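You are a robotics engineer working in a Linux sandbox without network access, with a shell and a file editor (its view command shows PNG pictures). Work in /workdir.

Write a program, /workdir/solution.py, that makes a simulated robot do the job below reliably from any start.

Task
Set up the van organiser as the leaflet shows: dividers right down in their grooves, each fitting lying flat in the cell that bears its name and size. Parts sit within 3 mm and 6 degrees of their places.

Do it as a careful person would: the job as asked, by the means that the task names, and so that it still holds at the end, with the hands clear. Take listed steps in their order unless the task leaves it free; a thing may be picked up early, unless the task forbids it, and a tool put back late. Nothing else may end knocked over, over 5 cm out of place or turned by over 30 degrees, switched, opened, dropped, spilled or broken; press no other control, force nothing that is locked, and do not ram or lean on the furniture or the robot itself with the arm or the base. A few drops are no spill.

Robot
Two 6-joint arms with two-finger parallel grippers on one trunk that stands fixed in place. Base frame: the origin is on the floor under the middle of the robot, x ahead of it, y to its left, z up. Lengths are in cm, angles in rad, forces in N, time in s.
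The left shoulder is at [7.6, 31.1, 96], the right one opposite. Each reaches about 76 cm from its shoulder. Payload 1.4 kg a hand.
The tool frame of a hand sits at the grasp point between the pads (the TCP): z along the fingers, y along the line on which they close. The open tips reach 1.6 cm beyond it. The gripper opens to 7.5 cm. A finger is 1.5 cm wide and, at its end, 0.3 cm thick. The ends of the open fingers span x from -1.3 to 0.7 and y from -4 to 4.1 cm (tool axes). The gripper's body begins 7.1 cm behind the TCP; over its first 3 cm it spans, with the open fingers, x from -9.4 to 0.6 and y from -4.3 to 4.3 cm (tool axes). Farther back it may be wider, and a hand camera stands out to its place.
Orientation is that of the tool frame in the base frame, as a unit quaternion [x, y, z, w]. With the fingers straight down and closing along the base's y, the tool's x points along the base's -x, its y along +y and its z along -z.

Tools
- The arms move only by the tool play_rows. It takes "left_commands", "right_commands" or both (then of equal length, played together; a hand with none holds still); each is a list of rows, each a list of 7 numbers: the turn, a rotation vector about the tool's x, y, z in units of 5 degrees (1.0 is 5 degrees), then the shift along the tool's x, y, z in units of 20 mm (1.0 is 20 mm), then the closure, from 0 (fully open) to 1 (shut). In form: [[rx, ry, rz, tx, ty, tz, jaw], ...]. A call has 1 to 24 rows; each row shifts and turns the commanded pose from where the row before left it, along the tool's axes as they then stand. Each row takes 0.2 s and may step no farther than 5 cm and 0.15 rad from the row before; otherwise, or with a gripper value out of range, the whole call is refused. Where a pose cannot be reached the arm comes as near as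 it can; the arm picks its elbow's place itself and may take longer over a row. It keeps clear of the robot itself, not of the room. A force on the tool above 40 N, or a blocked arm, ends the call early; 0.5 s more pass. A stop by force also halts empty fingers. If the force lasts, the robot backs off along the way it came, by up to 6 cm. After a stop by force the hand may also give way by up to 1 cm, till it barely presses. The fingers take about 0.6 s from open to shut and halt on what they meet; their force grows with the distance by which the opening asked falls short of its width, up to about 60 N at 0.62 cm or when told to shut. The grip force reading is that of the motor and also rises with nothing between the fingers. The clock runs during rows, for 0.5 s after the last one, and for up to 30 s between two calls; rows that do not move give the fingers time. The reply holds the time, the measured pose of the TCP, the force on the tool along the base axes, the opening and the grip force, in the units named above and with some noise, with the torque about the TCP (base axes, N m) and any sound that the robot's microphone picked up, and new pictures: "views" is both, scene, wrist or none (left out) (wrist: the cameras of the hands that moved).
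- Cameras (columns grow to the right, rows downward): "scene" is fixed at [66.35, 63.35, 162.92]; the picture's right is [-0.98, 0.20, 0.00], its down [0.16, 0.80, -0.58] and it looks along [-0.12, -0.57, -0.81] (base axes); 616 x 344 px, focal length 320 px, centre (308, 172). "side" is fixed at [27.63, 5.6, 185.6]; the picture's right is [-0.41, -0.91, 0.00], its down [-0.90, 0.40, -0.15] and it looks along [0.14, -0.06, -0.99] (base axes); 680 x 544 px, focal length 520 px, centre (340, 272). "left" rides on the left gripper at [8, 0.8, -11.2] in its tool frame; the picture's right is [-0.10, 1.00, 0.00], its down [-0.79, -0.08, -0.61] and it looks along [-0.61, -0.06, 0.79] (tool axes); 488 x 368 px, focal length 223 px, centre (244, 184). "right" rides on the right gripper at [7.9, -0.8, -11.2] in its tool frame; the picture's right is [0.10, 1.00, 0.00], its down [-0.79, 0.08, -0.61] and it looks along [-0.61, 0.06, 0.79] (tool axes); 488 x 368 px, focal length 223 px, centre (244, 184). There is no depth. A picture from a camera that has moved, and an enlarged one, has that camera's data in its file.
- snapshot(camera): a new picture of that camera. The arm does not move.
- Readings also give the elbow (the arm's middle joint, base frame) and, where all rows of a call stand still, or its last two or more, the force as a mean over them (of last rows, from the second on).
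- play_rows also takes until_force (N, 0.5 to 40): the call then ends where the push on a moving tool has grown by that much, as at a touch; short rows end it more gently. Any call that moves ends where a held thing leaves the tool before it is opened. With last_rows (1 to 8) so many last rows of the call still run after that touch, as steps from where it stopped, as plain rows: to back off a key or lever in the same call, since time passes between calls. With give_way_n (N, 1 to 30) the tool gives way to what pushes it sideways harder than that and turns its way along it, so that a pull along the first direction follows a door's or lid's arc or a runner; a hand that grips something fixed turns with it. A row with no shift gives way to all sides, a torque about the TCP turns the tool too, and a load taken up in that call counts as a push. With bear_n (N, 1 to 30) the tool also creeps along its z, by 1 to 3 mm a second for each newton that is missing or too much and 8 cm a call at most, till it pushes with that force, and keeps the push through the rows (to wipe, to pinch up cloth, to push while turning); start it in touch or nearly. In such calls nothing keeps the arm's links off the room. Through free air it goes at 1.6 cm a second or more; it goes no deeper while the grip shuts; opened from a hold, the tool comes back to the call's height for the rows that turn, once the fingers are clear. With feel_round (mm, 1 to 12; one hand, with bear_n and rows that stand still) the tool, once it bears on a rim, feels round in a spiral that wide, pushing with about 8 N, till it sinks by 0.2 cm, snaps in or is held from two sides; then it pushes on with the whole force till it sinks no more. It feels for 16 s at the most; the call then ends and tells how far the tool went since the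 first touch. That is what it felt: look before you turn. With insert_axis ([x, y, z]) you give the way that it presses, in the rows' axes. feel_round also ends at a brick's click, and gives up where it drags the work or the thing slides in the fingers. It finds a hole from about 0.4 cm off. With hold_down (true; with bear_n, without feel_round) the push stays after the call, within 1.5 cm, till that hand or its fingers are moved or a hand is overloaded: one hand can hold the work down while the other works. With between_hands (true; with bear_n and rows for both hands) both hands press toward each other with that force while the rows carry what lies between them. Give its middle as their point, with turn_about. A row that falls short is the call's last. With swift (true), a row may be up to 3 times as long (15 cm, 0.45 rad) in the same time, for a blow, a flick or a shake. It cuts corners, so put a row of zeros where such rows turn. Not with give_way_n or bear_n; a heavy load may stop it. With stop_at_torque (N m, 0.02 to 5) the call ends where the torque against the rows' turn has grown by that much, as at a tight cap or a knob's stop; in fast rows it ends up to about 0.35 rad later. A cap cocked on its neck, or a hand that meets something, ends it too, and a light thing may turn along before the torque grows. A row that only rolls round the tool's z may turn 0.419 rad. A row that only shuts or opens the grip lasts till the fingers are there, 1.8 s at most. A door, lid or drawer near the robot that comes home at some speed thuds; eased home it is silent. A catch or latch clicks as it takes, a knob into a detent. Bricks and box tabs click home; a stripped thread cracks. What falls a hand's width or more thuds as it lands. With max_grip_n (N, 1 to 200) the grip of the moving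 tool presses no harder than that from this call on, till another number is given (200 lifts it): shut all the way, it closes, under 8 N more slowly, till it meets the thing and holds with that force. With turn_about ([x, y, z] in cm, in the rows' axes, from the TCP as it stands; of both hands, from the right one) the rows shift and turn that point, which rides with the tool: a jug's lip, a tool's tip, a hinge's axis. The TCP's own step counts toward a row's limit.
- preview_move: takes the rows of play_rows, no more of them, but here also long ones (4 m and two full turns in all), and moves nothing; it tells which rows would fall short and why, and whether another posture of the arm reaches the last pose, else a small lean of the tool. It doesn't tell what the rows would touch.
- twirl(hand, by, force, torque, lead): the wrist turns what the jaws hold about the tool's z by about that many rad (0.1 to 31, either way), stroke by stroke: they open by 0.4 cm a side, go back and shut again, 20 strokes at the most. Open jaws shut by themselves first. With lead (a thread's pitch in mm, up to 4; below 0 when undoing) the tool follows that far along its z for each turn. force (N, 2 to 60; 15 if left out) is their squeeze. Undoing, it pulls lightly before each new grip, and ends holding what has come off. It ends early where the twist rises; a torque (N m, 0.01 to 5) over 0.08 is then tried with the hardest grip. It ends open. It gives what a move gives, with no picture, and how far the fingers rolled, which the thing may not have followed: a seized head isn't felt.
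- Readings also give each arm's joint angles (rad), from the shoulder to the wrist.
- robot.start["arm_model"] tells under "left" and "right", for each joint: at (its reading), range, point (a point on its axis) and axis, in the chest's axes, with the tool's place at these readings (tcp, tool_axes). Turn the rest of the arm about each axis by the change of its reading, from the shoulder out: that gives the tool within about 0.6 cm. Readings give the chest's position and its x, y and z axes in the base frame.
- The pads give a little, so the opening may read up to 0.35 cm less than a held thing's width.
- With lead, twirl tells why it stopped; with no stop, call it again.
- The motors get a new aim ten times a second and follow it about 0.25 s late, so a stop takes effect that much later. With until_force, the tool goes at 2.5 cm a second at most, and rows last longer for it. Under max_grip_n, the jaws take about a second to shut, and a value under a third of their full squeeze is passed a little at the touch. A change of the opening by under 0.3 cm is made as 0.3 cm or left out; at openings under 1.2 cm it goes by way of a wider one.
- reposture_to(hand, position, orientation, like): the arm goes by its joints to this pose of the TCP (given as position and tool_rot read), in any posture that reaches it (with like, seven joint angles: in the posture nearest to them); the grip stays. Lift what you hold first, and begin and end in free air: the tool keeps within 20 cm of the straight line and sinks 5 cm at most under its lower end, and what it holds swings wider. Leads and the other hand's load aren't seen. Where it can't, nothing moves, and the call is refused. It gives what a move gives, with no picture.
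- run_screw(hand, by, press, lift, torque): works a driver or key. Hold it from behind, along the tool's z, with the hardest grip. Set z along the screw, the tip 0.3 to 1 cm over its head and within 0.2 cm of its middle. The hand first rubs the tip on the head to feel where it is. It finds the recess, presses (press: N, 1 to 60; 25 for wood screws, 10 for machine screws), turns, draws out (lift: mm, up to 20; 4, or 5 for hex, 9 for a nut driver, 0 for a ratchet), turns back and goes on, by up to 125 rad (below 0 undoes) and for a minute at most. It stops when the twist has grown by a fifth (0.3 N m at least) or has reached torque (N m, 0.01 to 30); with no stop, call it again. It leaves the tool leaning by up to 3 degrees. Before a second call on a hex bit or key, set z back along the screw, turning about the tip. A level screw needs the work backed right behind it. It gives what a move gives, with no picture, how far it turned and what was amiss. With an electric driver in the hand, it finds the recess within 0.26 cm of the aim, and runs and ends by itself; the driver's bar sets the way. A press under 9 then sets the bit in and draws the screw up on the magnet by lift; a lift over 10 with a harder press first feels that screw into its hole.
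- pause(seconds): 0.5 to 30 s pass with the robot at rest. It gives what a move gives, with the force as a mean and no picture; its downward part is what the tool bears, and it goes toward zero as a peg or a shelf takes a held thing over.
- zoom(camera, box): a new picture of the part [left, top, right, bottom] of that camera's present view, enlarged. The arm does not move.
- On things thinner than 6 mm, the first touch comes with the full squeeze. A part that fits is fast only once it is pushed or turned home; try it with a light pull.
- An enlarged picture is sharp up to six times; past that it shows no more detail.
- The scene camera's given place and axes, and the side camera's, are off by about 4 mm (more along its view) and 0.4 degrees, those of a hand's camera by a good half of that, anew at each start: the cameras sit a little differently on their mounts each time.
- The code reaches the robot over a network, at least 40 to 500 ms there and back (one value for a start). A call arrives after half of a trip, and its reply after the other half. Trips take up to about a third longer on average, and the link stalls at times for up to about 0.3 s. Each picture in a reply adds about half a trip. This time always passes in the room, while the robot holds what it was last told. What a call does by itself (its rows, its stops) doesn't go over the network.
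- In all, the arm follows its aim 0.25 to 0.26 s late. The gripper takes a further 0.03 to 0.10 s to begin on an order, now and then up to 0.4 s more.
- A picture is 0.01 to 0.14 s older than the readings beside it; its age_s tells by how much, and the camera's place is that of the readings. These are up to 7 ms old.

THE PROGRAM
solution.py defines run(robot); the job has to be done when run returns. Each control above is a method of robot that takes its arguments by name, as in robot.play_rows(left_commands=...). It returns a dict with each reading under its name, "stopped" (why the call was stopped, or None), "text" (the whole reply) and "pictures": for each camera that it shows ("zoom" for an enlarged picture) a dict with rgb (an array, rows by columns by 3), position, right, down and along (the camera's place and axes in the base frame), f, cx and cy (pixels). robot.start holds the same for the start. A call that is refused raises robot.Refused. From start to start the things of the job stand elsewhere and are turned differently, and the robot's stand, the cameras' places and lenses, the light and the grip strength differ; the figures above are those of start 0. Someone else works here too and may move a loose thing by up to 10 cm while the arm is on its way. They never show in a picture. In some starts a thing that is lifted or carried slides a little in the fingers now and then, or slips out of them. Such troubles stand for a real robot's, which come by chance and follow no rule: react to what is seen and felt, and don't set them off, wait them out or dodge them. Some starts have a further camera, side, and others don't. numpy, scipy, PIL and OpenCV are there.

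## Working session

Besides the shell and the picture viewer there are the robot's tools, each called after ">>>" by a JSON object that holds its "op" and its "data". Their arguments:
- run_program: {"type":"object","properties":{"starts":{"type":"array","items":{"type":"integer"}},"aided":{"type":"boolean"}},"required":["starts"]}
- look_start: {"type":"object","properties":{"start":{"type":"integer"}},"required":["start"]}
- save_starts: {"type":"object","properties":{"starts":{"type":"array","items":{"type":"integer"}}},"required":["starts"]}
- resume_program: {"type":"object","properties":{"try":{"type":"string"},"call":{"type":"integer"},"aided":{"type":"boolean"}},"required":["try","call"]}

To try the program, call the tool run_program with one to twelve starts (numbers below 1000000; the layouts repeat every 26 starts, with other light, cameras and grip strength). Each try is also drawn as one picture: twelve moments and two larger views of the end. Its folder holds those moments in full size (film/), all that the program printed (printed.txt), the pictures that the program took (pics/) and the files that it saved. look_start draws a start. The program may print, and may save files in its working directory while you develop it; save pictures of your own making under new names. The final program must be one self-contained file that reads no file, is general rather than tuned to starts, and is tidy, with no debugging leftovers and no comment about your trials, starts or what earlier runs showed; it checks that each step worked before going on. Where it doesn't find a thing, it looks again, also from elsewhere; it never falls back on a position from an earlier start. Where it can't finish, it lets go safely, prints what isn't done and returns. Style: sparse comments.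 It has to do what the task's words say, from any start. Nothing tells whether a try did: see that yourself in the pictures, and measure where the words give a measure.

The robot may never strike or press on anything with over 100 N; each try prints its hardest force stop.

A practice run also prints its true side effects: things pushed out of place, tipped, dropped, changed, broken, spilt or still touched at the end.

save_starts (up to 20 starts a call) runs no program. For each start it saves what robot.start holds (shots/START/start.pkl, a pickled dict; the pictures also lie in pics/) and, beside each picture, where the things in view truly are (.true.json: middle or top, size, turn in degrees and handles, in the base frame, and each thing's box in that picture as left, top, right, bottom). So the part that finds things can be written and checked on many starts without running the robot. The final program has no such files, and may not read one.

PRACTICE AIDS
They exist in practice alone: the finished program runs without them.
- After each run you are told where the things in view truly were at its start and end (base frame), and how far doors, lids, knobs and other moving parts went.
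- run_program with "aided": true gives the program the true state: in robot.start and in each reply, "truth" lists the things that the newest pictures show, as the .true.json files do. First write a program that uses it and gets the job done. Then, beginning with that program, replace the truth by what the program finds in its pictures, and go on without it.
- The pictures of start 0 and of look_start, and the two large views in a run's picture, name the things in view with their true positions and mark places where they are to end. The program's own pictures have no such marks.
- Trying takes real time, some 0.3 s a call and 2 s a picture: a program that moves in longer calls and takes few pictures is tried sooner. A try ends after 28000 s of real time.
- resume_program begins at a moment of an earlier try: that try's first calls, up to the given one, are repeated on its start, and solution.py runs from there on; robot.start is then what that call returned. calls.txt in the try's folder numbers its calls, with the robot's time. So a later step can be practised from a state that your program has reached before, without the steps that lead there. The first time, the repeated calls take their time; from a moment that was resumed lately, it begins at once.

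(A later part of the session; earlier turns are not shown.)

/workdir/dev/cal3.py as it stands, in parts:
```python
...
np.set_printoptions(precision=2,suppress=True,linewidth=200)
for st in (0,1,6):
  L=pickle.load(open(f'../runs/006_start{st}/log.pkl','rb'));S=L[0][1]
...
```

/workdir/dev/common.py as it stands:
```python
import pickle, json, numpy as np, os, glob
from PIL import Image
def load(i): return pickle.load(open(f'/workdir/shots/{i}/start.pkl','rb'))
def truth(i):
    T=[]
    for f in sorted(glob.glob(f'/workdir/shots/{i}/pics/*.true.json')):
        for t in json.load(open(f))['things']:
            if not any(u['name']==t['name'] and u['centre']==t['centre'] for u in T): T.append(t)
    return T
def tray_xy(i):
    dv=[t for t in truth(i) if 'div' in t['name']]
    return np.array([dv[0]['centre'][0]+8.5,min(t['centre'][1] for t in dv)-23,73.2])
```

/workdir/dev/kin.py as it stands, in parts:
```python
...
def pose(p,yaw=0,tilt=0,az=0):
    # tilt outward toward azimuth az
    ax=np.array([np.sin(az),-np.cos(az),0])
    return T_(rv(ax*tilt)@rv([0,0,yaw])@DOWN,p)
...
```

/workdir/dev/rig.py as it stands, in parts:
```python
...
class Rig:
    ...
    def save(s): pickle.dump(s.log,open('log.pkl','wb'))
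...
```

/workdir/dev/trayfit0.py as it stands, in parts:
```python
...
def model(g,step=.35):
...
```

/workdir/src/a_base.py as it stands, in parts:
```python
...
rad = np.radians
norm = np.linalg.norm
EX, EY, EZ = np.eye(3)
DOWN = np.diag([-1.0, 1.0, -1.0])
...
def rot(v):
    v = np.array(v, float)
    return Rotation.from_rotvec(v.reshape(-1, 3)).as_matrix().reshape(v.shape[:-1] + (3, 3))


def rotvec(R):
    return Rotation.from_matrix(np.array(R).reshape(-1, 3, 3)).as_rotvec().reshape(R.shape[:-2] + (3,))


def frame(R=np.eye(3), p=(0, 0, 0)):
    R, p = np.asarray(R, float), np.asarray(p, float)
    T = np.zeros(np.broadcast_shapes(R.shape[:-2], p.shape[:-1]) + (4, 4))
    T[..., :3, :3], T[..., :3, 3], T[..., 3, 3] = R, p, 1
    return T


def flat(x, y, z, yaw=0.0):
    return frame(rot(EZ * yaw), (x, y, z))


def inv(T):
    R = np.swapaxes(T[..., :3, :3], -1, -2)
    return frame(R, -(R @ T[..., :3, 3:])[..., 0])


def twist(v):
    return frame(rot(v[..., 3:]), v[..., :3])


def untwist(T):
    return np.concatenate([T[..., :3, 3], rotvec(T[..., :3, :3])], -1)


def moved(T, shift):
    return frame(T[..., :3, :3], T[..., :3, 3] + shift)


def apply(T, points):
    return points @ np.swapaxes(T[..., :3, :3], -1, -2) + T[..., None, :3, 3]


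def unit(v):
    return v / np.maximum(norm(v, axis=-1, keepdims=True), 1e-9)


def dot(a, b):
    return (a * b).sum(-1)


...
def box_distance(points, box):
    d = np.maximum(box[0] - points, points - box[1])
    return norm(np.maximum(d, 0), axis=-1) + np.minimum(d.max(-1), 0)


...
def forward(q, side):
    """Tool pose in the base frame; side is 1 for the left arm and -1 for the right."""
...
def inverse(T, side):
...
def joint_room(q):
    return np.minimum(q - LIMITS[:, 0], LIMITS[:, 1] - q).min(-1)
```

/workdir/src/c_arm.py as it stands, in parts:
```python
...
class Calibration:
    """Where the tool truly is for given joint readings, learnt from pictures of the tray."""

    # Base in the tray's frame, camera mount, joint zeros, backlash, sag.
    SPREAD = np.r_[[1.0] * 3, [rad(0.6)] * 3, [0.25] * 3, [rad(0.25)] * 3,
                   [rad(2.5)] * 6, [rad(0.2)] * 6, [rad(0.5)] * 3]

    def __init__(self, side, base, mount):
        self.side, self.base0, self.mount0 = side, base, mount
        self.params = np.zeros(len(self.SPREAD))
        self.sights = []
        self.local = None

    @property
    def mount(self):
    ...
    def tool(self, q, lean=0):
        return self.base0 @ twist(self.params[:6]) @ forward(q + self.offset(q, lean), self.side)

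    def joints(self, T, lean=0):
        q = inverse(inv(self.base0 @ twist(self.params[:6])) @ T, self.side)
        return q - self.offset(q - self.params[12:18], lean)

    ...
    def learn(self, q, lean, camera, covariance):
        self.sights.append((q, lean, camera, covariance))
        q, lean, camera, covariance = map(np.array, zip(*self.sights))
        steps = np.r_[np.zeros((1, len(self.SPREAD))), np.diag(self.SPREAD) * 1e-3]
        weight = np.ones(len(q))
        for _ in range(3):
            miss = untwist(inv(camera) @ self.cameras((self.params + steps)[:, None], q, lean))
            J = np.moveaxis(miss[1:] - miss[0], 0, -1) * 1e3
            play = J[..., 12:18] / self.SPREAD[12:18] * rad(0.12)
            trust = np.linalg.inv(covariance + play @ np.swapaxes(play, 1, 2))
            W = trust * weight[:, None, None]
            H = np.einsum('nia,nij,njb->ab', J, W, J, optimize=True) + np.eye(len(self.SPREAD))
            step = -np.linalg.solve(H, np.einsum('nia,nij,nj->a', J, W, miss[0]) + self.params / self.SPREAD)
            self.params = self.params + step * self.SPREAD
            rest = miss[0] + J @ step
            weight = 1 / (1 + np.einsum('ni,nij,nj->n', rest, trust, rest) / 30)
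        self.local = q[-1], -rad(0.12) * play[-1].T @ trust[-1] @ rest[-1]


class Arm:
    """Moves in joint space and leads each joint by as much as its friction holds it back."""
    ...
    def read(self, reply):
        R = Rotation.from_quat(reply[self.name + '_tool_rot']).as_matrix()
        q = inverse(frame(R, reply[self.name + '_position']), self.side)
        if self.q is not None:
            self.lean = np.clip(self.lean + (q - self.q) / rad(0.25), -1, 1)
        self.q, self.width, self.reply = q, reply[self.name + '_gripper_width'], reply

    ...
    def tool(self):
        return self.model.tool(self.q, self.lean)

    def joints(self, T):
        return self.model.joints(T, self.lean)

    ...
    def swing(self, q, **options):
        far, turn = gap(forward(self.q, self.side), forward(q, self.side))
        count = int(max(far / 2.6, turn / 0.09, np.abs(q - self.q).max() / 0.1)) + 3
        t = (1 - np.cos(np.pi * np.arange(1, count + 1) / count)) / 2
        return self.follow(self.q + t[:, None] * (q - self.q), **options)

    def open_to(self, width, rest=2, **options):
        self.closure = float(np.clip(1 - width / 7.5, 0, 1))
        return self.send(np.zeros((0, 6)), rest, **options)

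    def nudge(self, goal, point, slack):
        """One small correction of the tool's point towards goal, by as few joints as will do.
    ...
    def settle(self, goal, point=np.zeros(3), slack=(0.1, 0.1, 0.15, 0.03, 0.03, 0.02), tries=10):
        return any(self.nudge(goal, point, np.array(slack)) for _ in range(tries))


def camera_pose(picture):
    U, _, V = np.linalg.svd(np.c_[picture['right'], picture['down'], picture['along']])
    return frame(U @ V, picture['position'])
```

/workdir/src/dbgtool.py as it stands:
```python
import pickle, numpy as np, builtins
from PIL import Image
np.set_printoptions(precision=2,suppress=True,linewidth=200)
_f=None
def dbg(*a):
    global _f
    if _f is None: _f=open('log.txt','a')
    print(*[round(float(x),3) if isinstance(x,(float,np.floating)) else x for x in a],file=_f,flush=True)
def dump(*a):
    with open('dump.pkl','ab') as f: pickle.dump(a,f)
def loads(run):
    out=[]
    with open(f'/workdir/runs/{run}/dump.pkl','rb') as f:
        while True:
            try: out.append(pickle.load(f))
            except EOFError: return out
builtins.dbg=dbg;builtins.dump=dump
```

```bash
cd /workdir/src
cat > b_things.py <<'EOF'
from a_base import *  #DEV

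# ---------------------------------------------------------------- the things and the hand

HALF_X, HALF_Y, RIM, FLOOR, ROW = 10.24, 18.28, 3.98, 0.4, 5.05
WALLS = np.array([[[-10.25, -18.3, 0], [-9.95, 18.3, 4]], [[9.95, -18.3, 0], [10.25, 18.3, 4]],
                  [[-0.15, -18.3, 0], [0.15, 18.3, 4]],
                  [[-10.25, 18, 0], [10.25, 18.3, 4]], [[-10.25, -18.3, 0], [10.25, -18, 4]]])
BOARD = np.array([[-17, -42.5, -9], [15, 42.5, 0]])
TABLE = np.array([[-21.3, -56, -9], [60, 90, -1.2]])
TRAY_HEIGHT = 73.2

# Cells of the far row as y and half width of the printed outline; the near row is its mirror image.
CELLS = {'cross': (12, 5.26), 'tee': (1.5, 3.775), 'elbow': (-7.5, 3.775), 'coupling': (-15, 2.312)}
FAR_GROOVES, NEAR_GROOVES = (6, -3, -12), (12, 3, -6)

# A finger in the tool's frame, level by level: z, least x, most x, thickness.
FINGER = np.array([[1.6, -0.6, 0.65, 0.3], [0.75, -1.3, 0.7, 0.4], [-0.3, -2.1, 0.75, 0.55], [-1.5, -3.3, 0.8, 0.85],
                   [-2.9, -4.6, 0.85, 1.4], [-4.2, -6.3, 0.9, 2.05], [-5.3, -9.6, 0.95, 2.5], [-6.8, -9.6, 1.0, 2.5]])


def finger_corners(width, side):
    return np.array([[[x, side * (width / 2 + y), z] for x in (x0, x1) for y in (0, thick)]
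                     for z, x0, x1, thick in FINGER])

EOF
cat > d_view.py <<'EOF'
from c_arm import *  #DEV
from b_things import *  #DEV

# ---------------------------------------------------------------- pictures

def sample(image, uv):
    """Interpolated values of an image at any array of pixel places."""
    places = (np.clip(uv, -9, 9000).reshape(-1, 2) - 0.5).astype(np.float32)
    padded = np.r_[places, np.zeros((1000 - len(places) % 1000, 2), np.float32)].reshape(-1, 1000, 2)
    values = cv2.remap(image, padded, None, cv2.INTER_LINEAR, borderMode=cv2.BORDER_REPLICATE)
    return values.reshape(-1, *image.shape[2:])[:len(places)].reshape(uv.shape[:-1] + image.shape[2:])


def paint(mask, uv, value=1):
    hull = cv2.convexHull(np.round(np.clip(uv - 0.5, -4000, 4000) * 8).astype(np.int32))
    cv2.fillConvexPoly(mask, hull, value, shift=3)


class View:
    """A picture, the pose of its camera and the pixels that the robot's own hand covers."""

    def __init__(self, picture, pose, mount=None, width=0.0):
        self.rgb = picture['rgb'].astype(np.float32)
        self.f, self.centre = picture['f'], np.array([picture['cx'], picture['cy']])
        self.size = np.array(self.rgb.shape[1::-1])
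        self.pose, self.mount = pose, mount
        self.covered = np.zeros(self.rgb.shape[:2], np.float32)
        if mount is not None:
            for side in (1, -1):
                corners = finger_corners(width, side)
                for part in zip(corners, corners[1:]):
                    paint(self.covered, self.project(np.vstack(part), mount))
            body = np.array(list(itertools.product((-10, 1.6), (-5.5, 5.5), (-6.6, -9))))
            paint(self.covered, self.project(body, mount))
            self.covered[int(max(0, self.centre[1] + 0.42 * self.f)):] = 1
            grow = int(self.f * 0.015) * 2 + 1
            self.covered = cv2.dilate(self.covered, np.ones((grow, grow)))

    @property
    def eye(self):
        return self.pose[:3, 3]

    def project(self, points, pose=None):
        local = apply(inv(self.pose if pose is None else pose), points)
        return local[..., :2] / np.maximum(local[..., 2:], 0.5) * self.f + self.centre

    def shows(self, points, border=3):
        uv = self.project(points)
        inside = ((uv > border) & (uv < self.size - border)).all(-1) & ((points - self.eye) @ self.pose[:3, 2] > 2)
        return inside & (sample(self.covered, uv) < 0.1)

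    def blueness(self):
        rgb = cv2.GaussianBlur(self.rgb, (0, 0), 0.7)
        blue = rgb[..., 2] - rgb[..., 0] > 0.2 * rgb[..., 2] + 3
        return 2 * cv2.morphologyEx(blue.astype(np.float32), cv2.MORPH_CLOSE, np.ones((3, 3))) - 1


def behind_boxes(points, eye, boxes, margin=0.1):
    way = eye - points
    way = np.where(np.abs(way) < 1e-9, 1e-9, way)[..., None, :]
    a = (boxes[:, 0] - margin - points[..., None, :]) / way
    b = (boxes[:, 1] + margin - points[..., None, :]) / way
    enter, leave = np.minimum(a, b).max(-1), np.maximum(a, b).min(-1)
    return ((leave > enter) & (leave > 0) & (enter < 1)).any(-1)


def profiles(image, uv, normal, steps, length=1.5):
    """Pixel values along each normal, averaged along the edge."""
    along = normal[:, ::-1] * [1, -1]
    return sample(image, uv[:, None, None] + steps[:, None, None] * normal[:, None, None]
                  + np.linspace(-length, length, 4)[:, None] * along[:, None, None]).mean(2)


def best_peak(response, gate, steps, reach):
    """The place and the strength of the best peak near the middle of each row."""
    inner = response[:, 1:-1]
    peaks = (inner >= response[:, :-2]) & (inner > response[:, 2:])
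    score = np.where(peaks, gate[:, 1:-1], 0) * np.exp(-0.5 * (steps[1:-1] / reach) ** 2)
    i, k = np.arange(len(score)), score.argmax(1) + 1
    a, b, c = response[i, k - 1], response[i, k], response[i, k + 1]
    return steps[k] + (steps[1] - steps[0]) * np.clip((a - c) / (2 * (a - 2 * b + c) - 1e-9), -1, 1), score.max(1)


# ---------------------------------------------------------------- the tray in a picture

def tray_lines():
    """Points on the printed outlines (kind 0), the rim (1) and the foot (2), with direction and outward side."""
    rows = []

    def add(a, b, kind, out=(0, 0, 0)):
        a, b = np.array(a, float), np.array(b, float)
        count = int(norm(b - a) / (0.5 if kind else 0.35))
        rows.extend(np.r_[a + (b - a) * (i + 0.5) / count, unit(b - a), out, kind] for i in range(count))

    for row, (y, half), s in itertools.product((1, -1), CELLS.values(), (1, -1)):
        x, y, z = row * ROW, row * y, FLOOR + 0.02
        add((x + s * 3.974, y - half + 0.35, z), (x + s * 3.974, y + half - 0.35, z), 0)
        add((x - 3.62, y + s * half, z), (x + 3.62, y + s * half, z), 0)
    for s, (z, kind) in itertools.product((1, -1), ((RIM - 0.015, 1), (0.04, 2))):
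        add((s * HALF_X, -HALF_Y, z), (s * HALF_X, HALF_Y, z), kind, (s, 0, 0))
        add((-HALF_X, s * HALF_Y, z), (HALF_X, s * HALF_Y, z), kind, (0, s, 0))
    rows = np.array(rows)
    return rows[:, :3], rows[:, 3:6], rows[:, 6:9], rows[:, 9]


TRAY_POINTS, TRAY_ALONG, TRAY_OUT, TRAY_KIND = tray_lines()


def tray_outline(eye):
    facing = dot(unit(eye - TRAY_POINTS), TRAY_OUT)
    return ((TRAY_KIND == 1) & (facing < -0.02)) | ((TRAY_KIND == 2) & (facing > 0.02))


def rough_tray(views):
    """The blue rectangle in views posed in the base frame: the tray's pose and how well it matched."""
    x, y = np.meshgrid(np.arange(10, 100, 0.5), np.arange(-65, 65, 0.5), indexing='ij')
    points = np.stack([x, y, 0 * x + TRAY_HEIGHT + RIM / 2], -1)
    seen = [v.shows(points) * (1 if v.mount is None else 0.3) for v in views]
    blue = sum(w * sample(v.blueness(), v.project(points)) for v, w in zip(views, seen)) / (sum(seen) + 0.1)
    best = (-1, None)
    for yaw in rad(np.arange(-30, 31, 2)):
        u, v = np.meshgrid(*[np.arange(-28, 28.1, 0.5)] * 2, indexing='ij')
        out = box_distance(np.stack([u, v], -1) @ rot(EZ * yaw)[:2, :2], np.outer((-1, 1), (HALF_X, HALF_Y)))
        kernel = np.where(out < 0, 1.0, -1.0 * (out < 5))
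        match = cv2.filter2D(blue, -1, kernel / np.abs(kernel).sum(), borderType=cv2.BORDER_CONSTANT)
        i = np.unravel_index(match.argmax(), match.shape)
        if match[i] > best[0]:
            best = match[i], flat(x[i], y[i], TRAY_HEIGHT, yaw)
    return best[1], best[0]


def search_tray(view, rng):
    """Moves the view's pose, by some centimetres and degrees, till the tray's outline fits roughly."""
    blue = cv2.GaussianBlur(view.blueness() * (1 - view.covered), (0, 0), 2)
    blue[[0, -1]], blue[:, [0, -1]] = 0, 0
    edge = tray_outline(view.eye)
    points = np.r_[(TRAY_POINTS - 0.7 * TRAY_OUT)[edge], (TRAY_POINTS + 0.7 * TRAY_OUT)[edge]]
    sign = np.repeat([1, -1], edge.sum())
    spread = np.r_[1.2, 1.2, 1.0, 0.07, 0.07, 0.07]
    mean, covariance = np.zeros(6), np.diag(spread ** 2)
    for _ in range(10):
        guesses = rng.multivariate_normal(mean, covariance, 1000)
        score = sample(blue, view.project(points, view.pose @ twist(guesses))) @ sign
        elite = guesses[np.argsort(1.5 * dot(guesses, guesses / spread ** 2) - score)[:80]]
        mean, covariance = elite.mean(0), np.cov(elite.T) * 1.4
    view.pose = view.pose @ twist(mean)


def fit_tray(view, boxes=WALLS, reaches=(7, 4, 2, 2)):
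    """Refines the view's pose on the tray's lines. Returns its covariance, or None if the lines are not there."""
    bright = view.rgb @ np.float32([0.7, 0.3, 0])
    warm = view.rgb @ np.float32([1, 0, -1])
    start = view.pose
    for reach in reaches:
        use = np.where(TRAY_KIND == 0, ~behind_boxes(TRAY_POINTS, view.eye, boxes, 0.15), tray_outline(view.eye))
        use &= view.shows(TRAY_POINTS, 4)
        if use.sum() < 40:
            break
        points, printed = TRAY_POINTS[use], TRAY_KIND[use] == 0
        uv = view.project(points)
        normal = unit(view.project(points + 0.01 * TRAY_ALONG[use]) - uv)[:, ::-1] * [-1, 1]
        normal *= np.where(dot(view.project(points + 0.01 * TRAY_OUT[use]) - uv, normal) < 0, -1, 1)[:, None]
        w = int(max(3, round(0.24 * view.f / np.median(norm(points - view.eye, axis=1)))))
        steps = np.arange(-2 * reach - w - 1, 2 * reach + w + 2) * 0.5
        a = gaussian_filter1d(profiles(bright, uv, normal, steps), w / 3)
        b = gaussian_filter1d(profiles(warm, uv, normal, steps), 1.2)
        rise = b[:, w + 2:len(steps) - w + 2] - b[:, w - 2:len(steps) - w - 2]
        line = a[:, w:-w] - (a[:, :-2 * w] + a[:, 2 * w:]) / 2
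        gate = a[:, w:-w] - np.maximum(a[:, :-2 * w], a[:, 2 * w:])
        shift, strength = best_peak(np.where(printed[:, None], line, rise), np.where(printed[:, None], gate, rise),
                                    steps[w:-w], reach)
        found = uv + shift[:, None] * normal
        for _ in range(4):
            local = apply(inv(view.pose), points)
            miss = dot(found - view.project(points), normal)
            g = view.f / local[:, 2:] * np.c_[normal, -dot(normal, local[:, :2]) / local[:, 2]]
            J = np.c_[-g, np.cross(g, local)]
            weight = (strength > 8) * np.where(printed, 1, 0.5) / (1 + (miss / (0.2 * reach)) ** 2) ** 2
            H = J.T @ (J * weight[:, None]) + np.diag([1, 1, 1, 300, 300, 300])
            view.pose = view.pose @ twist(np.linalg.solve(H, J.T @ (weight * miss)))
    else:
        good = (strength > 8) & (np.abs(miss) < 0.5)
        view.quality = good[printed].sum(), printed.sum(), good.sum(), len(good), np.median(np.abs(miss[good])) if good.any() else 9  #DBG
        if good[printed].sum() > max(30, 0.5 * printed.sum()):
            return np.linalg.inv(H) * weight.sum() / 30 * 0.2 ** 2 + np.diag([0.01] * 3 + [0.0005] * 3) ** 2
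    view.pose = start
    return None

EOF
cd /workdir; cat > dev/t1.py <<'EOF'
import sys,time; sys.path[:0]=['/workdir/src','/workdir/dev']
from dbgtool import *
from d_view import *
from common import load,tray_xy
import pickle
for i in range(0):
    S=load(i);views=[]
    for n,p in S['pictures'].items():
        m=None
        if n in('left','right'): m=inv(frame(Rotation.from_quat(S[n+'_tool_rot']).as_matrix(),S[n+'_position']))@camera_pose(p)
        if n!='side': views.append(View(p,camera_pose(p),m,7.5))
    T,sc=rough_tray(views);print(i,T[:3,3]-tray_xy(i),np.degrees(rotvec(T[:3,:3]))[2].round(),round(sc,2))
class R: pass
for st in (0,1,6):
    L=pickle.load(open(f'/workdir/runs/006_start{st}/log.pkl','rb'));r=R();r.start=L[0][1]
    for h in('left','right'):
        a=Arm(r,h,inv(flat(*(tray_xy(st)+[1,-1,0]))));out=[];t=time.time()
        for e in L[1:]:
            if e[1]!=h: continue
            a.read(e[3]);v=View(e[3]['pictures'][h],a.tool@a.model.mount,a.model.mount,a.width);p0=v.pose
            if len(a.model.sights)<3: search_tray(v,np.random.default_rng(0))
            c=fit_tray(v)
            if c is None: out.append('X');continue
            d=untwist(inv(p0@inv(a.model.mount))@v.pose@inv(a.model.mount));out.append('%.1f'%(norm(d[:3])*10))
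            a.model.learn(a.q,a.lean,v.pose,c)
        print(st,h,' '.join(out),round(time.time()-t,1));p=a.model.params;print('   ',p[:3],p[6:9],np.degrees(p[9:12]),np.degrees(p[18:27]))
Image.fromarray((v.rgb*(1-.4*v.covered[...,None]*[1,0,1])).astype(np.uint8)).save('/workdir/view/a.png')
EOF
python3 dev/t1.py; sed -i 's/range(0):/range(26):/; s/for st in (0,1,6)/for st in ()/; s/^Image.*//' dev/t1.py; python3 dev/t1.py | tr '\n' ';'
```

```text
0 [-1.3 -0.5  0. ] 2.0 0.48;1 [ 0.2 -2.   0. ] 0.0 0.4;2 [-0.8 -1.   0. ] 0.0 0.48;3 [ 0.2 -1.   0. ] 0.0 0.77;4 [ 0.2 -0.5  0. ] 0.0 0.24;5 [-0.3 -1.5  0. ] 0.0 0.67;6 [-0.3 -0.5  0. ] 0.0 0.75;7 [-0.3 -1.5  0. ] 0.0 0.7;8 [1.2 0.  0. ] 0.0 0.76;9 [1.2 1.  0. ] 0.0 0.43;10 [ 1.7 -1.5  0. ] 4.0 0.26;11 [-1.3  1.5  0. ] 0.0 0.7;12 [-0.3  0.   0. ] 0.0 0.78;13 [ 0.2 -1.5  0. ] 0.0 0.68;14 [-0.8  2.   0. ] 0.0 0.75;15 [ 1.2 -1.5  0. ] 0.0 0.74;16 [0.2 0.  0. ] 2.0 0.26;17 [1.7 2.  0. ] 6.0 0.36;18 [-0.3  1.   0. ] 0.0 0.33;19 [0.2 0.  0. ] 0.0 0.8;20 [-0.8  0.5  0. ] 0.0 0.83;21 [-0.3  0.5  0. ] 0.0 0.76;22 [-0.3  1.   0. ] 4.0 0.25;23 [0.2 0.  0. ] 0.0 0.51;24 [0.2 1.  0. ] 0.0 0.8;25 [1.2 2.  0. ] 0.0 0.63;Traceback (most recent call last):
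  File "/workdir/dev/t1.py", line 20, in <module>
    a.read(e[3]);v=View(e[3]['pictures'][h],a.tool@a.model.mount,a.model.mount,a.width);p0=v.pose
                        ~~~~~~~~~~~~~~~~^^^
KeyError: 'left'
```

```bash
cd /workdir; python3 - <<'EOF'
import pickle
L=pickle.load(open('/workdir/runs/006_start0/log.pkl','rb'))
print([(e[0],e[1],list(e[3]['pictures']) if e[0]=='go' else '') for e in L[1:6]],len(L))
print([i for i,e in enumerate(L) if e[0]=='go' and e[1] not in e[3]['pictures']])
EOF
sed -i 's/range(26):/range(0):/; s/for st in ()/for st in (0,1,6)/; s/if e\[1\]!=h: continue/if e[1]!=h or h not in e[3]["pictures"]: continue/' dev/t1.py; echo "Image.fromarray((v.rgb*(1-.5*v.covered[...,None]*[1,0,1])+v.covered[...,None]*[0,40,0]).clip(0,255).astype(np.uint8)).resize((976,736)).save('/workdir/view/a.png')" >> dev/t1.py; python3 dev/t1.py
```

```text
[('go', 'left', ['left']), ('go', 'left', ['left']), ('go', 'left', ['left']), ('go', 'left', ['left']), ('go', 'left', ['left'])] 51
[25, 50]
0 left 12.7 4.9 2.6 1.0 1.9 0.9 0.1 2.0 1.1 1.0 0.8 0.4 0.9 0.4 0.6 2.8 1.0 0.6 0.9 0.5 0.6 0.5 0.3 0.5 1.5
    [ 1.65 -0.5  -0.12] [-0.05  0.34 -0.05] [0.2  0.   0.05] [-0.13 -0.07  0.   -0.08 -0.16 -0.15  0.07  0.22  0.48]
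0 right 21.8 X 4.7 1.0 4.9 2.4 0.7 2.3 1.8 X 1.2 0.4 1.9 1.8 1.6 1.0 1.1 0.9 1.4 2.2 1.9 0.9 1.6 1.5 1.6
    [ 2.45 -2.02 -0.35] [-0.   -0.03 -0.12] [-0.41  0.06  0.08] [-0.14 -0.05  0.01 -0.01 -0.15 -0.12 -0.11  0.06  0.2 ]
1 left 13.8 5.0 0.4 2.6 1.8 0.4 0.8 0.5 0.6 0.3 0.9 0.4 0.7 1.5 0.9 1.1 0.8 0.4 0.3 2.6 0.9 0.5 1.8 0.4 1.4
    [ 1.08 -0.73 -0.28] [-0.05 -0.05 -0.25] [ 0.04 -0.15 -0.08] [-0.14 -0.07 -0.01 -0.04 -0.19 -0.08  0.16  0.1   0.21]
1 right 15.7 2.5 1.5 0.6 2.2 1.4 0.8 0.2 1.0 0.8 2.2 0.4 1.0 0.8 2.9 0.5 1.2 0.8 1.2 0.9 0.3 0.7 0.6 1.3 1.3
    [ 2.39 -1.19 -0.18] [-0.1   0.18  0.05] [ 0.15 -0.11 -0.07] [-0.17 -0.07  0.01 -0.03 -0.17 -0.05  0.    0.18  0.59]
6 left 15.7 4.2 2.4 1.9 1.4 0.9 0.8 0.9 1.4 0.5 0.6 1.1 0.8 1.7 0.6 0.5 1.3 1.1 1.8 1.0 0.8 0.5 0.8 0.6 1.2
    [ 1.18 -1.03 -0.14] [-0.09  0.09 -0.08] [-0.03  0.03  0.02] [-0.14 -0.07 -0.01 -0.1  -0.16 -0.17  0.28  0.22  0.46]
6 right 10.5 X 2.1 3.1 2.9 1.9 0.8 1.3 1.9 0.5 1.8 1.5 1.0 0.6 0.2 0.7 1.3 0.4 0.1 0.4 1.1 0.7 0.7 0.5 1.4
    [ 1.17 -1.08  0.07] [ 0.05 -0.16 -0.08] [0.03 0.1  0.05] [-0.15 -0.07 -0.04 -0.13 -0.17 -0.16  0.16 -0.01  0.26]
```

View /workdir/view/a.png

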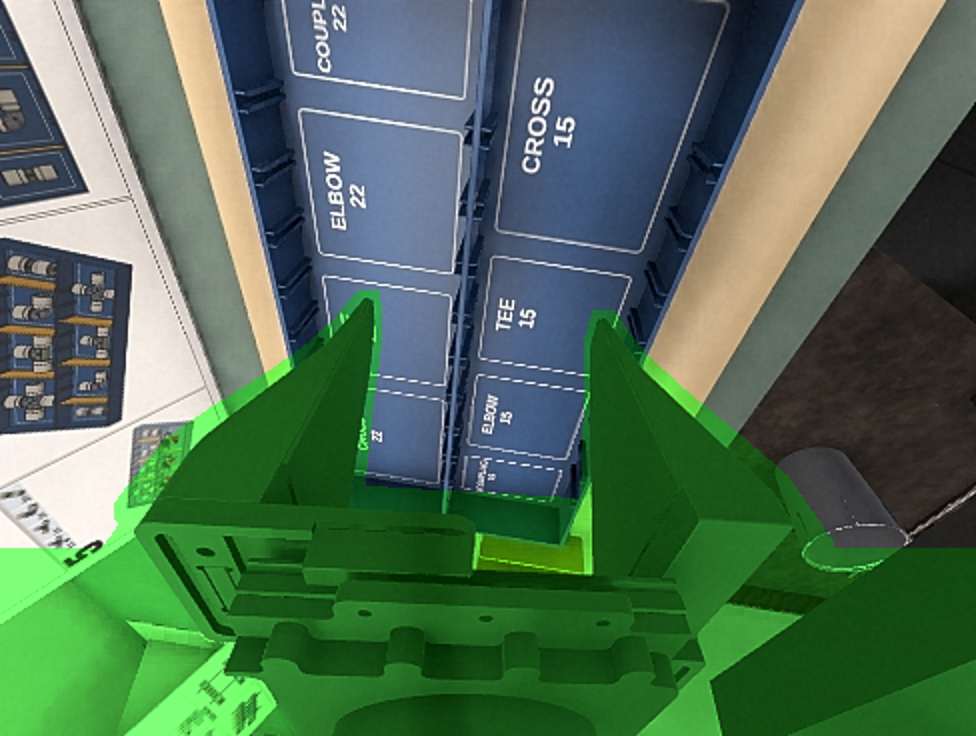

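```bash
cd /workdir; python3 - <<'EOF'
import sys; sys.path[:0]=['src','dev']
from common import *
print([(i,tuple(tray_xy(i)[:2].round().astype(int).tolist())) for i in range(26)])
EOF
sed -i 's/self.params = np.zeros(len(self.SPREAD))/self.params = self.USUAL/; s/+ self.params \/ self.SPREAD)/+ (self.params - self.USUAL) \/ self.SPREAD)/' src/c_arm.py
python3 - <<'EOF'
p='/workdir/src/c_arm.py';s=open(p).read()
s=s.replace("""[rad(2.5)] * 6, [rad(0.2)] * 6, [rad(0.5)] * 3]
""","""[rad(2.5)] * 6, [rad(0.06)] * 6, [rad(0.4)] * 3]
    USUAL = np.r_[np.zeros(18), rad([-0.15, -0.07, -0.01, -0.08, -0.17, -0.13, 0.1, 0.15, 0.4])]
""").replace("[[1.0] * 3, [rad(0.6)] * 3,","[[1.5] * 3, rad([0.4, 0.4, 3]),")
open(p,'w').write(s)
EOF
cat > dev/h1.py <<'EOF'
import sys; sys.path[:0]=['/workdir/src','/workdir/dev']
from dbgtool import *
from d_view import *
def hand(p,yaw=0,pitch=0,roll=0): return frame(rot(EZ*rad(yaw))@rot(-EY*rad(pitch))@rot(EX*rad(roll))@DOWN,p)
class H:
    def __init__(s,robot):
        s.robot=robot;S=robot.start;s.rng=np.random.default_rng(0);s.n=0
        T,sc=rough_tray([View(p,camera_pose(p)) for n,p in S['pictures'].items() if n in('scene','side')])
        s.arms={h:Arm(robot,h,inv(T)) for h in('left','right')}
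    def look(s,a,name=None,boxes=WALLS,box=None):
        r=s.robot.snapshot(camera=a.name);a.read(r);p=r['pictures'][a.name]
        m=a.model;v=View(p,a.tool@m.mount,m.mount,a.width);p0=v.pose
        if len(m.sights)<3: search_tray(v,s.rng)
        c=fit_tray(v,boxes)
        if c is not None:
            d=(v.pose@inv(m.mount))[:3,3]-(p0@inv(m.mount))[:3,3];m.learn(a.q,a.lean,v.pose,c);dbg('look',name,d*10,v.quality)
        else: dbg('look failed',name,getattr(v,'quality',None))
        s.truth=r.get('truth');dump('view',name,a.name,p,a.tool,m.mount,a.width,s.truth)
        if name: Image.fromarray(p['rgb']).save(name+'.png')
        return v
    def cal(s,a):
        for p,y,pi,ro in(([-9,5,18],0,10,0),([-9,8,13],-45,15,0),([-7,-2,12],-10,25,-15),([-9,4,11],30,10,-10),([-3,10,9],0,25,5),([-9,12,10],-70,5,0)):
            g=a.side;q=a.joints(hand(np.array(p)*[1,g,1],y*g,pi,ro*g))
            if joint_room(q)<.05: dbg('skip',q);continue
            a.swing(q);s.look(a)
    def zoom(s,name,cam,X,half):
        c=s.robot.start['pictures'][cam];X=apply(inv(s.arms['left'].model.base0),np.array([X]))[0]
        v=View(c,camera_pose(c));u=v.project(X[None])[0];w=half*v.f/norm(X-v.eye);H_,W=c['rgb'].shape[:2]
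        r=s.robot.zoom(camera=cam,box=[max(0,int(u[0]-w)),max(0,int(u[1]-w*H_/W)),min(W,int(u[0]+w)),min(H_,int(u[1]+w*H_/W))])
        Image.fromarray(r['pictures']['zoom']['rgb']).save(name+'.png');s.truth=r.get('truth')
    def err(s,a,G,tag=''):
        T=a.tool;dbg(tag,'err',(T[:3,3]-G[:3,3])*10,np.degrees(rotvec(T[:3,:3]@G[:3,:3].T)),'lag',np.degrees(a.aim-a.q),'w',a.width,a.reply[a.name+'_grip_force'])
EOF
cat > solution.py <<'EOF'
import sys; sys.path[:0]=['/workdir/src','/workdir/dev']
from h1 import *
def run(robot):
    h=H(robot);a=h.arms['left'];h.cal(a);rng=np.random.default_rng(1)
    for i in range(8):
        G=hand([rng.uniform(-8,5),rng.uniform(0,15),7],rng.uniform(-20,20),20)
        a.swing(a.joints(moved(G,EZ*4)));h.err(a,moved(G,EZ*4),'swing')
        a.line(G,.7);h.err(a,G,'line')
        for k in range(10):
            if a.nudge(G,np.zeros(3),np.array([.06,.06,.12,.03,.03,.02])): break
            h.err(a,G,'  nudge')
        if i<4: h.look(a)
    dbg(np.degrees(a.lag))
    r=robot.reposture_to(hand='left',position=list(map(float,forward(a.q,1)[:3,3]+[0,0,3])),orientation=list(map(float,Rotation.from_matrix(forward(a.q,1)[:3,:3]).as_quat())))
    a.aim=inverse(moved(forward(a.q,1),EZ*3),1);a.read(r);dbg(r['text']);dbg('lag',np.degrees(a.aim-a.q))
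    for i in range(2):
        G=hand([-8.5,23,9+4*i],0,10+10*i);a.swing(a.joints(G));h.err(a,G,'after')
EOF
```

```text
[(0, (56, 7)), (1, (56, -3)), (2, (56, -3)), (3, (51, 2)), (4, (56, -3)), (5, (56, 2)), (6, (46, 7)), (7, (56, 2)), (8, (51, -13)), (9, (56, -3)), (10, (46, -3)), (11, (46, -3)), (12, (51, -13)), (13, (56, 2)), (14, (51, 7)), (15, (46, 2)), (16, (51, -13)), (17, (51, -8)), (18, (46, -8)), (19, (51, 2)), (20, (46, -8)), (21, (56, 2)), (22, (56, 7)), (23, (56, -13)), (24, (56, -8)), (25, (56, -8))]
```

>>> {"op": "run_program", "data": {"starts": [6], "aided": true}}

```text
start 6: the program crashed; ended at 2 s after 2 calls; force stops 0; side effects: none; picture: runs/008_start6/film.png
truly, at the start (base frame, cm): large cross middle [30.1, -19.1, 74.5], turned -117.0 degrees; yellow divider middle [37.8, 47.0, 75.0], turned -90.0 degrees; large tee middle [44.1, -34.6, 74.5], turned -173.0 degrees; yellow divider middle [37.8, 43.6, 75.0], turned -90.0 degrees; large elbow middle [58.1, 42.4, 74.5], turned 105.0 degrees; yellow divider middle [37.8, 40.2, 75.0], turned -90.0 degrees; large coupling middle [35.2, -33.7, 74.5], turned -149.0 degrees; small coupling middle [64.5, 33.5, 73.0], turned -82.0 degrees; yellow divider middle [37.8, 36.8, 75.0], turned -90.0 degrees; small elbow middle [58.6, -16.9, 74.2], turned -72.0 degrees; yellow divider middle [37.8, 33.4, 75.0], turned -90.0 degrees; small tee middle [58.6, -30.2, 74.2], turned 158.0 degrees; yellow divider middle [37.8, 30.0, 75.0], turned -90.0 degrees; small cross middle [45.9, -17.8, 74.2], turned -94.0 degrees; van organiser middle [46.3, 7.0, 75.2], turned -90.0 degrees; organiser kit board middle [45.3, 7.0, 73.2], turned -90.0 degrees
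truly, at the end (base frame, cm): large cross middle [30.1, -19.1, 74.5], turned -117.0 degrees; yellow divider middle [37.8, 47.0, 75.0], turned -90.0 degrees; large tee middle [44.1, -34.6, 74.5], turned -173.0 degrees; yellow divider middle [37.8, 43.6, 75.0], turned -90.0 degrees; large elbow middle [58.1, 42.4, 74.5], turned 105.0 degrees; yellow divider middle [37.8, 40.2, 75.0], turned -90.0 degrees; large coupling middle [35.2, -33.7, 74.5], turned -149.0 degrees; small coupling middle [64.5, 33.5, 73.0], turned -82.0 degrees; yellow divider middle [37.8, 36.8, 75.0], turned -90.0 degrees; small elbow middle [58.6, -16.9, 74.2], turned -72.0 degrees; yellow divider middle [37.8, 33.4, 75.0], turned -90.0 degrees; small tee middle [58.6, -30.2, 74.2], turned 158.0 degrees; yellow divider middle [37.8, 30.0, 75.0], turned -90.0 degrees; small cross middle [45.9, -17.8, 74.2], turned -94.0 degrees; van organiser middle [46.3, 7.0, 75.2], turned -90.0 degrees; organiser kit board middle [45.3, 7.0, 73.2], turned -90.0 degrees
Traceback (most recent call last):
  File "solution.py", line 4, in run
    h=H(robot);a=h.arms['left'];h.cal(a);rng=np.random.default_rng(1)
                                ~~~~~^^^
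  File "/workdir/dev/h1.py", line 25, in cal
    a.swing(q);s.look(a)
               ~~~~~~^^^
  File "/workdir/dev/h1.py", line 11, in look
    r=s.robot.snapshot(camera=a.name);a.read(r);p=r['pictures'][a.name]
                                      ~~~~~~^^^
  File "/workdir/src/c_arm.py", line 81, in read
    R = Rotation.from_quat(reply[self.name + '_tool_rot']).as_matrix()
                           ~~~~~^^^^^^^^^^^^^^^^^^^^^^^^^
KeyError: 'left_tool_rot'
```

```bash
cd /workdir; sed -i "s/r=s.robot.snapshot(camera=a.name);a.read(r);p=/a.send(np.zeros((0,6)),1,views='wrist');r=a.reply;p=/" dev/h1.py
```

```text
(no output)
```

>>> {"op": "run_program", "data": {"starts": [6], "aided": true}}

```text
start 6: the program ran to its end; ended at 82 s after 49 calls; force stops 0; side effects: none; picture: runs/009_start6/film.png
truly, at the start (base frame, cm): large cross middle [30.1, -19.1, 74.5], turned -117.0 degrees; yellow divider middle [37.8, 47.0, 75.0], turned -90.0 degrees; large tee middle [44.1, -34.6, 74.5], turned -173.0 degrees; yellow divider middle [37.8, 43.6, 75.0], turned -90.0 degrees; large elbow middle [58.1, 42.4, 74.5], turned 105.0 degrees; yellow divider middle [37.8, 40.2, 75.0], turned -90.0 degrees; large coupling middle [35.2, -33.7, 74.5], turned -149.0 degrees; small coupling middle [64.5, 33.5, 73.0], turned -82.0 degrees; yellow divider middle [37.8, 36.8, 75.0], turned -90.0 degrees; small elbow middle [58.6, -16.9, 74.2], turned -72.0 degrees; yellow divider middle [37.8, 33.4, 75.0], turned -90.0 degrees; small tee middle [58.6, -30.2, 74.2], turned 158.0 degrees; yellow divider middle [37.8, 30.0, 75.0], turned -90.0 degrees; small cross middle [45.9, -17.8, 74.2], turned -94.0 degrees; van organiser middle [46.3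, 7.0, 75.2], turned -90.0 degrees; organiser kit board middle [45.3, 7.0, 73.2], turned -90.0 degrees
truly, at the end (base frame, cm): large cross middle [30.1, -19.1, 74.5], turned -117.0 degrees; yellow divider middle [37.8, 47.0, 75.0], turned -90.0 degrees; large tee middle [44.1, -34.6, 74.5], turned -173.0 degrees; yellow divider middle [37.8, 43.6, 75.0], turned -90.0 degrees; large elbow middle [58.1, 42.4, 74.5], turned 105.0 degrees; yellow divider middle [37.8, 40.2, 75.0], turned -90.0 degrees; large coupling middle [35.2, -33.7, 74.5], turned -149.0 degrees; small coupling middle [64.5, 33.5, 73.0], turned -82.0 degrees; yellow divider middle [37.8, 36.8, 75.0], turned -90.0 degrees; small elbow middle [58.6, -16.9, 74.2], turned -72.0 degrees; yellow divider middle [37.8, 33.4, 75.0], turned -90.0 degrees; small tee middle [58.6, -30.2, 74.2], turned 158.0 degrees; yellow divider middle [37.8, 30.0, 75.0], turned -90.0 degrees; small cross middle [45.9, -17.8, 74.2], turned -94.0 degrees; organiser kit board middle [45.3, 7.0, 73.2], turned -90.0 degrees; van organiser middle [46.3, 7.0, 75.2], turned -90.0 degrees
```

```bash
cd /workdir; cut -c1-170 runs/009_start6/log.txt
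```

```text
look None [ 1.01 -2.36  0.54] (np.int64(378), np.int64(381), np.int64(564), 568, np.float64(0.067735322112557))
look None [-0.31 -0.74 -0.36] (np.int64(341), np.int64(346), np.int64(509), 516, np.float64(0.04376042412818671))
look failed None (np.int64(106), np.int64(343), np.int64(119), 467, np.float64(0.18182999963257648))
look None [ 0.38 -0.44 -0.36] (np.int64(316), np.int64(316), np.int64(405), 454, np.float64(0.04873746460488021))
look None [-0.85 -0.64 -0.16] (np.int64(304), np.int64(308), np.int64(389), 393, np.float64(0.055081435424585365))
look None [ 0.11 -0.43 -1.06] (np.int64(277), np.int64(277), np.int64(339), 397, np.float64(0.05761522883462313))
swing err [-2.06 -2.86 -0.54] [ 0.15  0.23 -0.78] lag [-0.63  1.16 -1.   -1.25  1.03  1.01] w 7.5 0.3
line err [ 1.74 -0.83  1.8 ] [-0.02 -0.11 -0.1 ] lag [-0.52  1.21  1.25 -1.68  1.11  1.  ] w 7.5 0.1
  nudge err [-1.35  0.16  0.05] [ 0.17  0.42 -0.26] lag [-0.39  1.46  0.4   1.05  0.99 -1.06] w 7.5 0.0
  nudge err [ 0.08 -0.1   0.28] [ 0.11  0.02 -0.24] lag [-0.41  0.98  0.32 -1.16  0.94 -0.89] w 7.5 0.0
look None [-0.1  -0.79 -0.11] (np.int64(311), np.int64(316), np.int64(394), 399, np.float64(0.03289493949116991))
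swing err [2.19 2.45 2.45] [-0.12 -0.2   0.27] lag [ 0.36  1.35 -0.59  0.67  1.28  0.9 ] w 7.5 0.0
line err [1.36 0.98 2.42] [-0.09 -0.26  0.49] lag [ 0.49  1.53  1.01 -1.32  1.12  0.63] w 7.5 0.1
  nudge err [0.86 0.11 1.52] [-0.13 -0.23  0.07] lag [ 0.16  1.62  0.67 -0.97 -1.23 -0.87] w 7.5 0.0
  nudge err [-0.18  0.5  -1.14] [-0.02  0.11  0.2 ] lag [ 0.17  1.43  0.64 -1.01 -0.9   0.88] w 7.5 0.1
look None [-0.01  0.53 -0.51] (np.int64(260), np.int64(262), np.int64(333), 337, np.float64(0.043453666258914586))
swing err [-0.49 -2.68 -2.7 ] [ 0.1   0.22 -0.44] lag [-0.46 -2.27  1.24  0.78  1.08  0.88] w 7.5 0.1
line err [-1.    0.39  0.98] [0.05 0.19 0.01] lag [-0.47  1.4   1.07 -1.51  1.21  0.83] w 7.5 0.0
  nudge err [ 0.63 -0.27  1.04] [-0.07 -0.16  0.01] lag [-0.42  0.99  0.95 -1.32  0.92  0.64] w 7.5 0.1
  nudge err [ 0.24 -0.1  -0.94] [-0.07 -0.17  0.01] lag [-0.39  1.45  0.58 -0.79  0.92  0.65] w 7.5 0.0
look None [ 0.03 -0.3   0.36] (np.int64(264), np.int64(264), np.int64(308), 338, np.float64(0.04977950903037297))
swing err [ 0.17  0.7  -0.56] [0.14 0.08 0.04] lag [-0.4  -2.04  1.12 -1.43 -0.9  -0.8 ] w 7.5 0.0
line err [-1.03  0.68 -1.16] [0.13 0.16 0.04] lag [-0.07  1.16  0.92 -1.36 -1.1   0.09] w 7.5 0.1
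  nudge err [-0.09  0.22  0.09] [ 0.   -0.04  0.21] lag [-0.07 -2.13  0.96 -1.27 -0.83  0.85] w 7.5 0.0
look None [-0.13  0.33  0.18] (np.int64(236), np.int64(239), np.int64(355), 358, np.float64(0.07089781940672668))
swing err [ 0.11 -1.97 -0.56] [-0.08 -0.31  0.22] lag [-0.63  1.2  -1.02  1.15 -1.22 -1.28] w 7.5 0.1
line err [-1.1   0.6  -0.94] [ 0.21  0.24 -0.19] lag [-0.53  1.16  0.95 -1.31 -1.17 -0.88] w 7.5 0.0
  nudge err [-0.06  0.13 -1.27] [ 0.06 -0.11 -0.14] lag [-0.45  0.89  0.64 -1.11 -0.86  1.  ] w 7.5 0.1
  nudge err [ 0.    0.12 -1.44] [ 0.04 -0.21 -0.13] lag [-0.44  0.93  0.52 -0.93 -0.88  1.12] w 7.5 0.0
  nudge err [-0.14  0.04 -1.5 ] [-0.06 -0.19 -0.16] lag [-0.38  0.92  0.47 -0.88 -0.75  1.26] w 7.5 0.2
  nudge err [ 0.53 -0.05 -0.58] [-0.11 -0.31 -0.09] lag [-0.36 -2.07  0.56 -0.99 -0.78  0.57] w 7.5 0.1
swing err [1.68 0.94 0.84] [-0.35 -0.3  -0.12] lag [ 0.28  1.4  -1.11  1.3   1.13  1.05] w 7.5 0.1
line err [-1.14  0.71  1.  ] [-0.14  0.1   0.02] lag [ 0.39  1.65  0.64 -1.17  1.34  0.93] w 7.5 0.1
  nudge err [-0.53  0.34  1.19] [-0.23 -0.02  0.01] lag [ 0.24  1.08  0.67 -1.47  0.99  0.75] w 7.5 0.1
swing err [ 1.37 -0.47  0.3 ] [-0.   -0.19  0.05] lag [ 0.3  -2.03  1.09  0.94  1.01  0.89] w 7.5 0.0
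line err [-1.32  0.88 -0.1 ] [0.19 0.35 0.1 ] lag [ 0.34  1.3   1.   -1.53 -0.73  0.35] w 7.5 0.0
  nudge err [-0.39  0.39  0.13] [0.07 0.12 0.09] lag [ 0.23  1.07  0.76 -1.51 -0.76  0.37] w 7.5 0.1
swing err [ 0.37 -3.25  0.2 ] [-0.27 -0.22 -0.57] lag [-0.52 -1.96 -0.89  1.15  1.09  1.1 ] w 7.5 0.2
line err [-0.82 -0.28 -0.25] [-0.06  0.31  0.06] lag [-0.53  1.15  1.1  -1.5   1.26  0.87] w 7.5 0.1
  nudge err [-0.1  -0.31 -0.21] [-0.1   0.06  0.53] lag [-0.45  0.99  0.77 -1.    1.21  1.09] w 7.5 0.1
[[-0.52 -2.01 -0.94 -1.43 -1.1  -1.01]
 [ 0.31  1.29  1.02  1.08  1.1   0.99]]
clock: 76.8
left_position: [41.53, 14.47, 81.33]
left_tool_rot: [-0.156, 0.975, 0.02, 0.157]
left_wrist_force: [0.5, -0.2, -5.3]
left_torque: [-0.06, -0.11, -0.04]
left_gripper_width: 7.5
left_grip_force: 0.0
left_joint angles: [0.426, 0.506, 0.0, 1.866, 0.527, 1.777, 0.719]
left_elbow: [19.5, 23.9, 119.09]
right_position: [27.05, -45.19, 101.2]
right_tool_rot: [0.005, 1.0, 0.0, -0.003]
right_wrist_force: [0.2, 0.8, -0.2]
right_torque: [0.03, -0.01, -0.02]
right_gripper_width: 7.5
right_grip_force: 0.1
right_joint angles: [-0.538, 0.103, 0.0, 1.59, 1.452, 1.574, -0.527]
right_elbow: [10.11, -32.41, 122.31]
chest position: [-0.0, 0.01, 96.01]
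chest axes: [[1.0, 0.0, 0.0], [0.0, 1.0, 0.0], [0.0, 0.0, 1.0]]
lag [-0.05 -2.01 -1.25  2.06  0.1   0.08]
after err [-1.63  1.33  0.23] [0.65 0.16 0.25] lag [-0.57 -1.8   0.78  0.95 -1.51 -1.05] w 7.5 0.1
after err [0.18 0.15 0.58] [-0.12  0.01 -0.21] lag [-0.43 -1.91  1.06 -1.37 -1.05 -0.77] w 7.5 0.1
```

```bash
cd /workdir; sed -i "s/view.quality = .*#DBG/view.quality = np.array([good[printed].sum(), printed.sum(), good.sum(), len(good)])  #DBG/" src/d_view.py
cat > solution.py <<'EOF'
import sys; sys.path[:0]=['/workdir/src','/workdir/dev']
from h1 import *
def run(robot):
    h=H(robot);a=h.arms['left'];h.cal(a)
    def tr(k):
        t=[t for t in h.truth if 'div' in t['name']];t=min(t,key=lambda t:abs(t['centre'][1]-7-k))
        dbg('   truth',np.array(t['centre'])-[46.3,7,73.2],t['yaw'],t['tilt'],np.array(t['foot_top_z'])-73.2)
    S=np.array([.05,.05,.1,.02,.02,.01])
    for k,gy,mode in((0,12,0),(1,3,1),(2,-3,2)):
        G=hand([-8.5,23+3.4*k,4.2],0,10);a.closure=1-2/7.5
        a.swing(a.joints(moved(G,EZ*5)));h.look(a,f'pre{k}');a.line(G,.7);a.settle(G,slack=S);h.look(a,f'at{k}')
        a.open_to(0,4);h.err(a,G,'closed');Gd=inv(a.tool)@flat(-8.5,23+3.4*k,1.8);Gd[1,3]=0
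        a.line(moved(G,EZ*6),.7);h.err(a,moved(G,EZ*6),'lifted');h.look(a,f'up{k}');tr(23+3.4*k)
        def at(z,dx=0,dy=0,p=0): return frame(rot(-EY*rad(p)),[-5.05+dx,gy+dy,z+1.8])@inv(Gd)
        a.swing(a.joints(at(7)));a.line(at(4.5),.5);a.settle(at(4.5),slack=S);h.look(a,f'over{k}');a.settle(at(4.5),slack=S);h.look(a);tr(gy)
        h.zoom(f'side{k}','side',[-5,gy,4],9)
        dx,dy=[(0,0),(0,.15),(.15,0)][mode]
        for z in(4,3.5,3,2,1,.4,0):
            a.line(at(z,dx,dy),.25,free=False);h.err(a,at(z,dx,dy),f'z{z}');dbg('    F',a.reply['left_wrist_force'],a.reply['stopped'])
            if z in(3,0): h.look(a,f'in{k}_{z}');tr(gy)
            if mode==1 and z==2: break
        a.open_to(1.5,4);h.look(a,f'rel{k}');tr(gy)
        a.line(moved(a.tool,EZ*7),1);h.look(a,f'out{k}');tr(gy)
EOF
```

```text
(no output)
```

>>> {"op": "run_program", "data": {"starts": [6], "aided": true}}

```text
start 6: the program ran to its end; ended at 146 s after 94 calls; force stops 0; side effects: none; picture: runs/010_start6/film.png
truly, at the start (base frame, cm): large cross middle [30.1, -19.1, 74.5], turned -117.0 degrees; yellow divider middle [37.8, 47.0, 75.0], turned -90.0 degrees; large tee middle [44.1, -34.6, 74.5], turned -173.0 degrees; yellow divider middle [37.8, 43.6, 75.0], turned -90.0 degrees; large elbow middle [58.1, 42.4, 74.5], turned 105.0 degrees; yellow divider middle [37.8, 40.2, 75.0], turned -90.0 degrees; large coupling middle [35.2, -33.7, 74.5], turned -149.0 degrees; small coupling middle [64.5, 33.5, 73.0], turned -82.0 degrees; yellow divider middle [37.8, 36.8, 75.0], turned -90.0 degrees; small elbow middle [58.6, -16.9, 74.2], turned -72.0 degrees; yellow divider middle [37.8, 33.4, 75.0], turned -90.0 degrees; small tee middle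 [58.6, -30.2, 74.2], turned 158.0 degrees; yellow divider middle [37.8, 30.0, 75.0], turned -90.0 degrees; small cross middle [45.9, -17.8, 74.2], turned -94.0 degrees; van organiser middle [46.3, 7.0, 75.2], turned -90.0 degrees; organiser kit board middle [45.3, 7.0, 73.2], turned -90.0 degrees
truly, at the end (base frame, cm): large cross middle [30.1, -19.1, 74.5], turned -117.0 degrees; yellow divider middle [37.8, 47.0, 75.0], turned -90.0 degrees; large tee middle [44.1, -34.6, 74.5], turned -173.0 degrees; yellow divider middle [37.8, 43.6, 75.0], turned -90.0 degrees; large elbow middle [58.1, 42.4, 74.5], turned 105.0 degrees; yellow divider middle [37.8, 40.2, 75.0], turned -90.0 degrees; large coupling middle [35.2, -33.7, 74.5], turned -149.0 degrees; small coupling middle [64.5, 33.5, 73.0], turned -82.0 degrees; yellow divider middle [41.3, 4.0, 75.4], turned -90.0 degrees; small elbow middle [58.6, -16.9, 74.2], turned -72.0 degrees; yellow divider middle [41.3, 10.1, 75.4], turned -90.0 degrees; small tee middle [58.6, -30.2, 74.2], turned 158.0 degrees; yellow divider middle [41.2, 19.0, 75.4], turned -90.0 degrees; small cross middle [45.9, -17.8, 74.2], turned -94.0 degrees; van organiser middle [46.3, 7.0, 75.2], turned -90.0 degrees; organiser kit board middle [45.3, 7.0, 73.2], turned -90.0 degrees
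```

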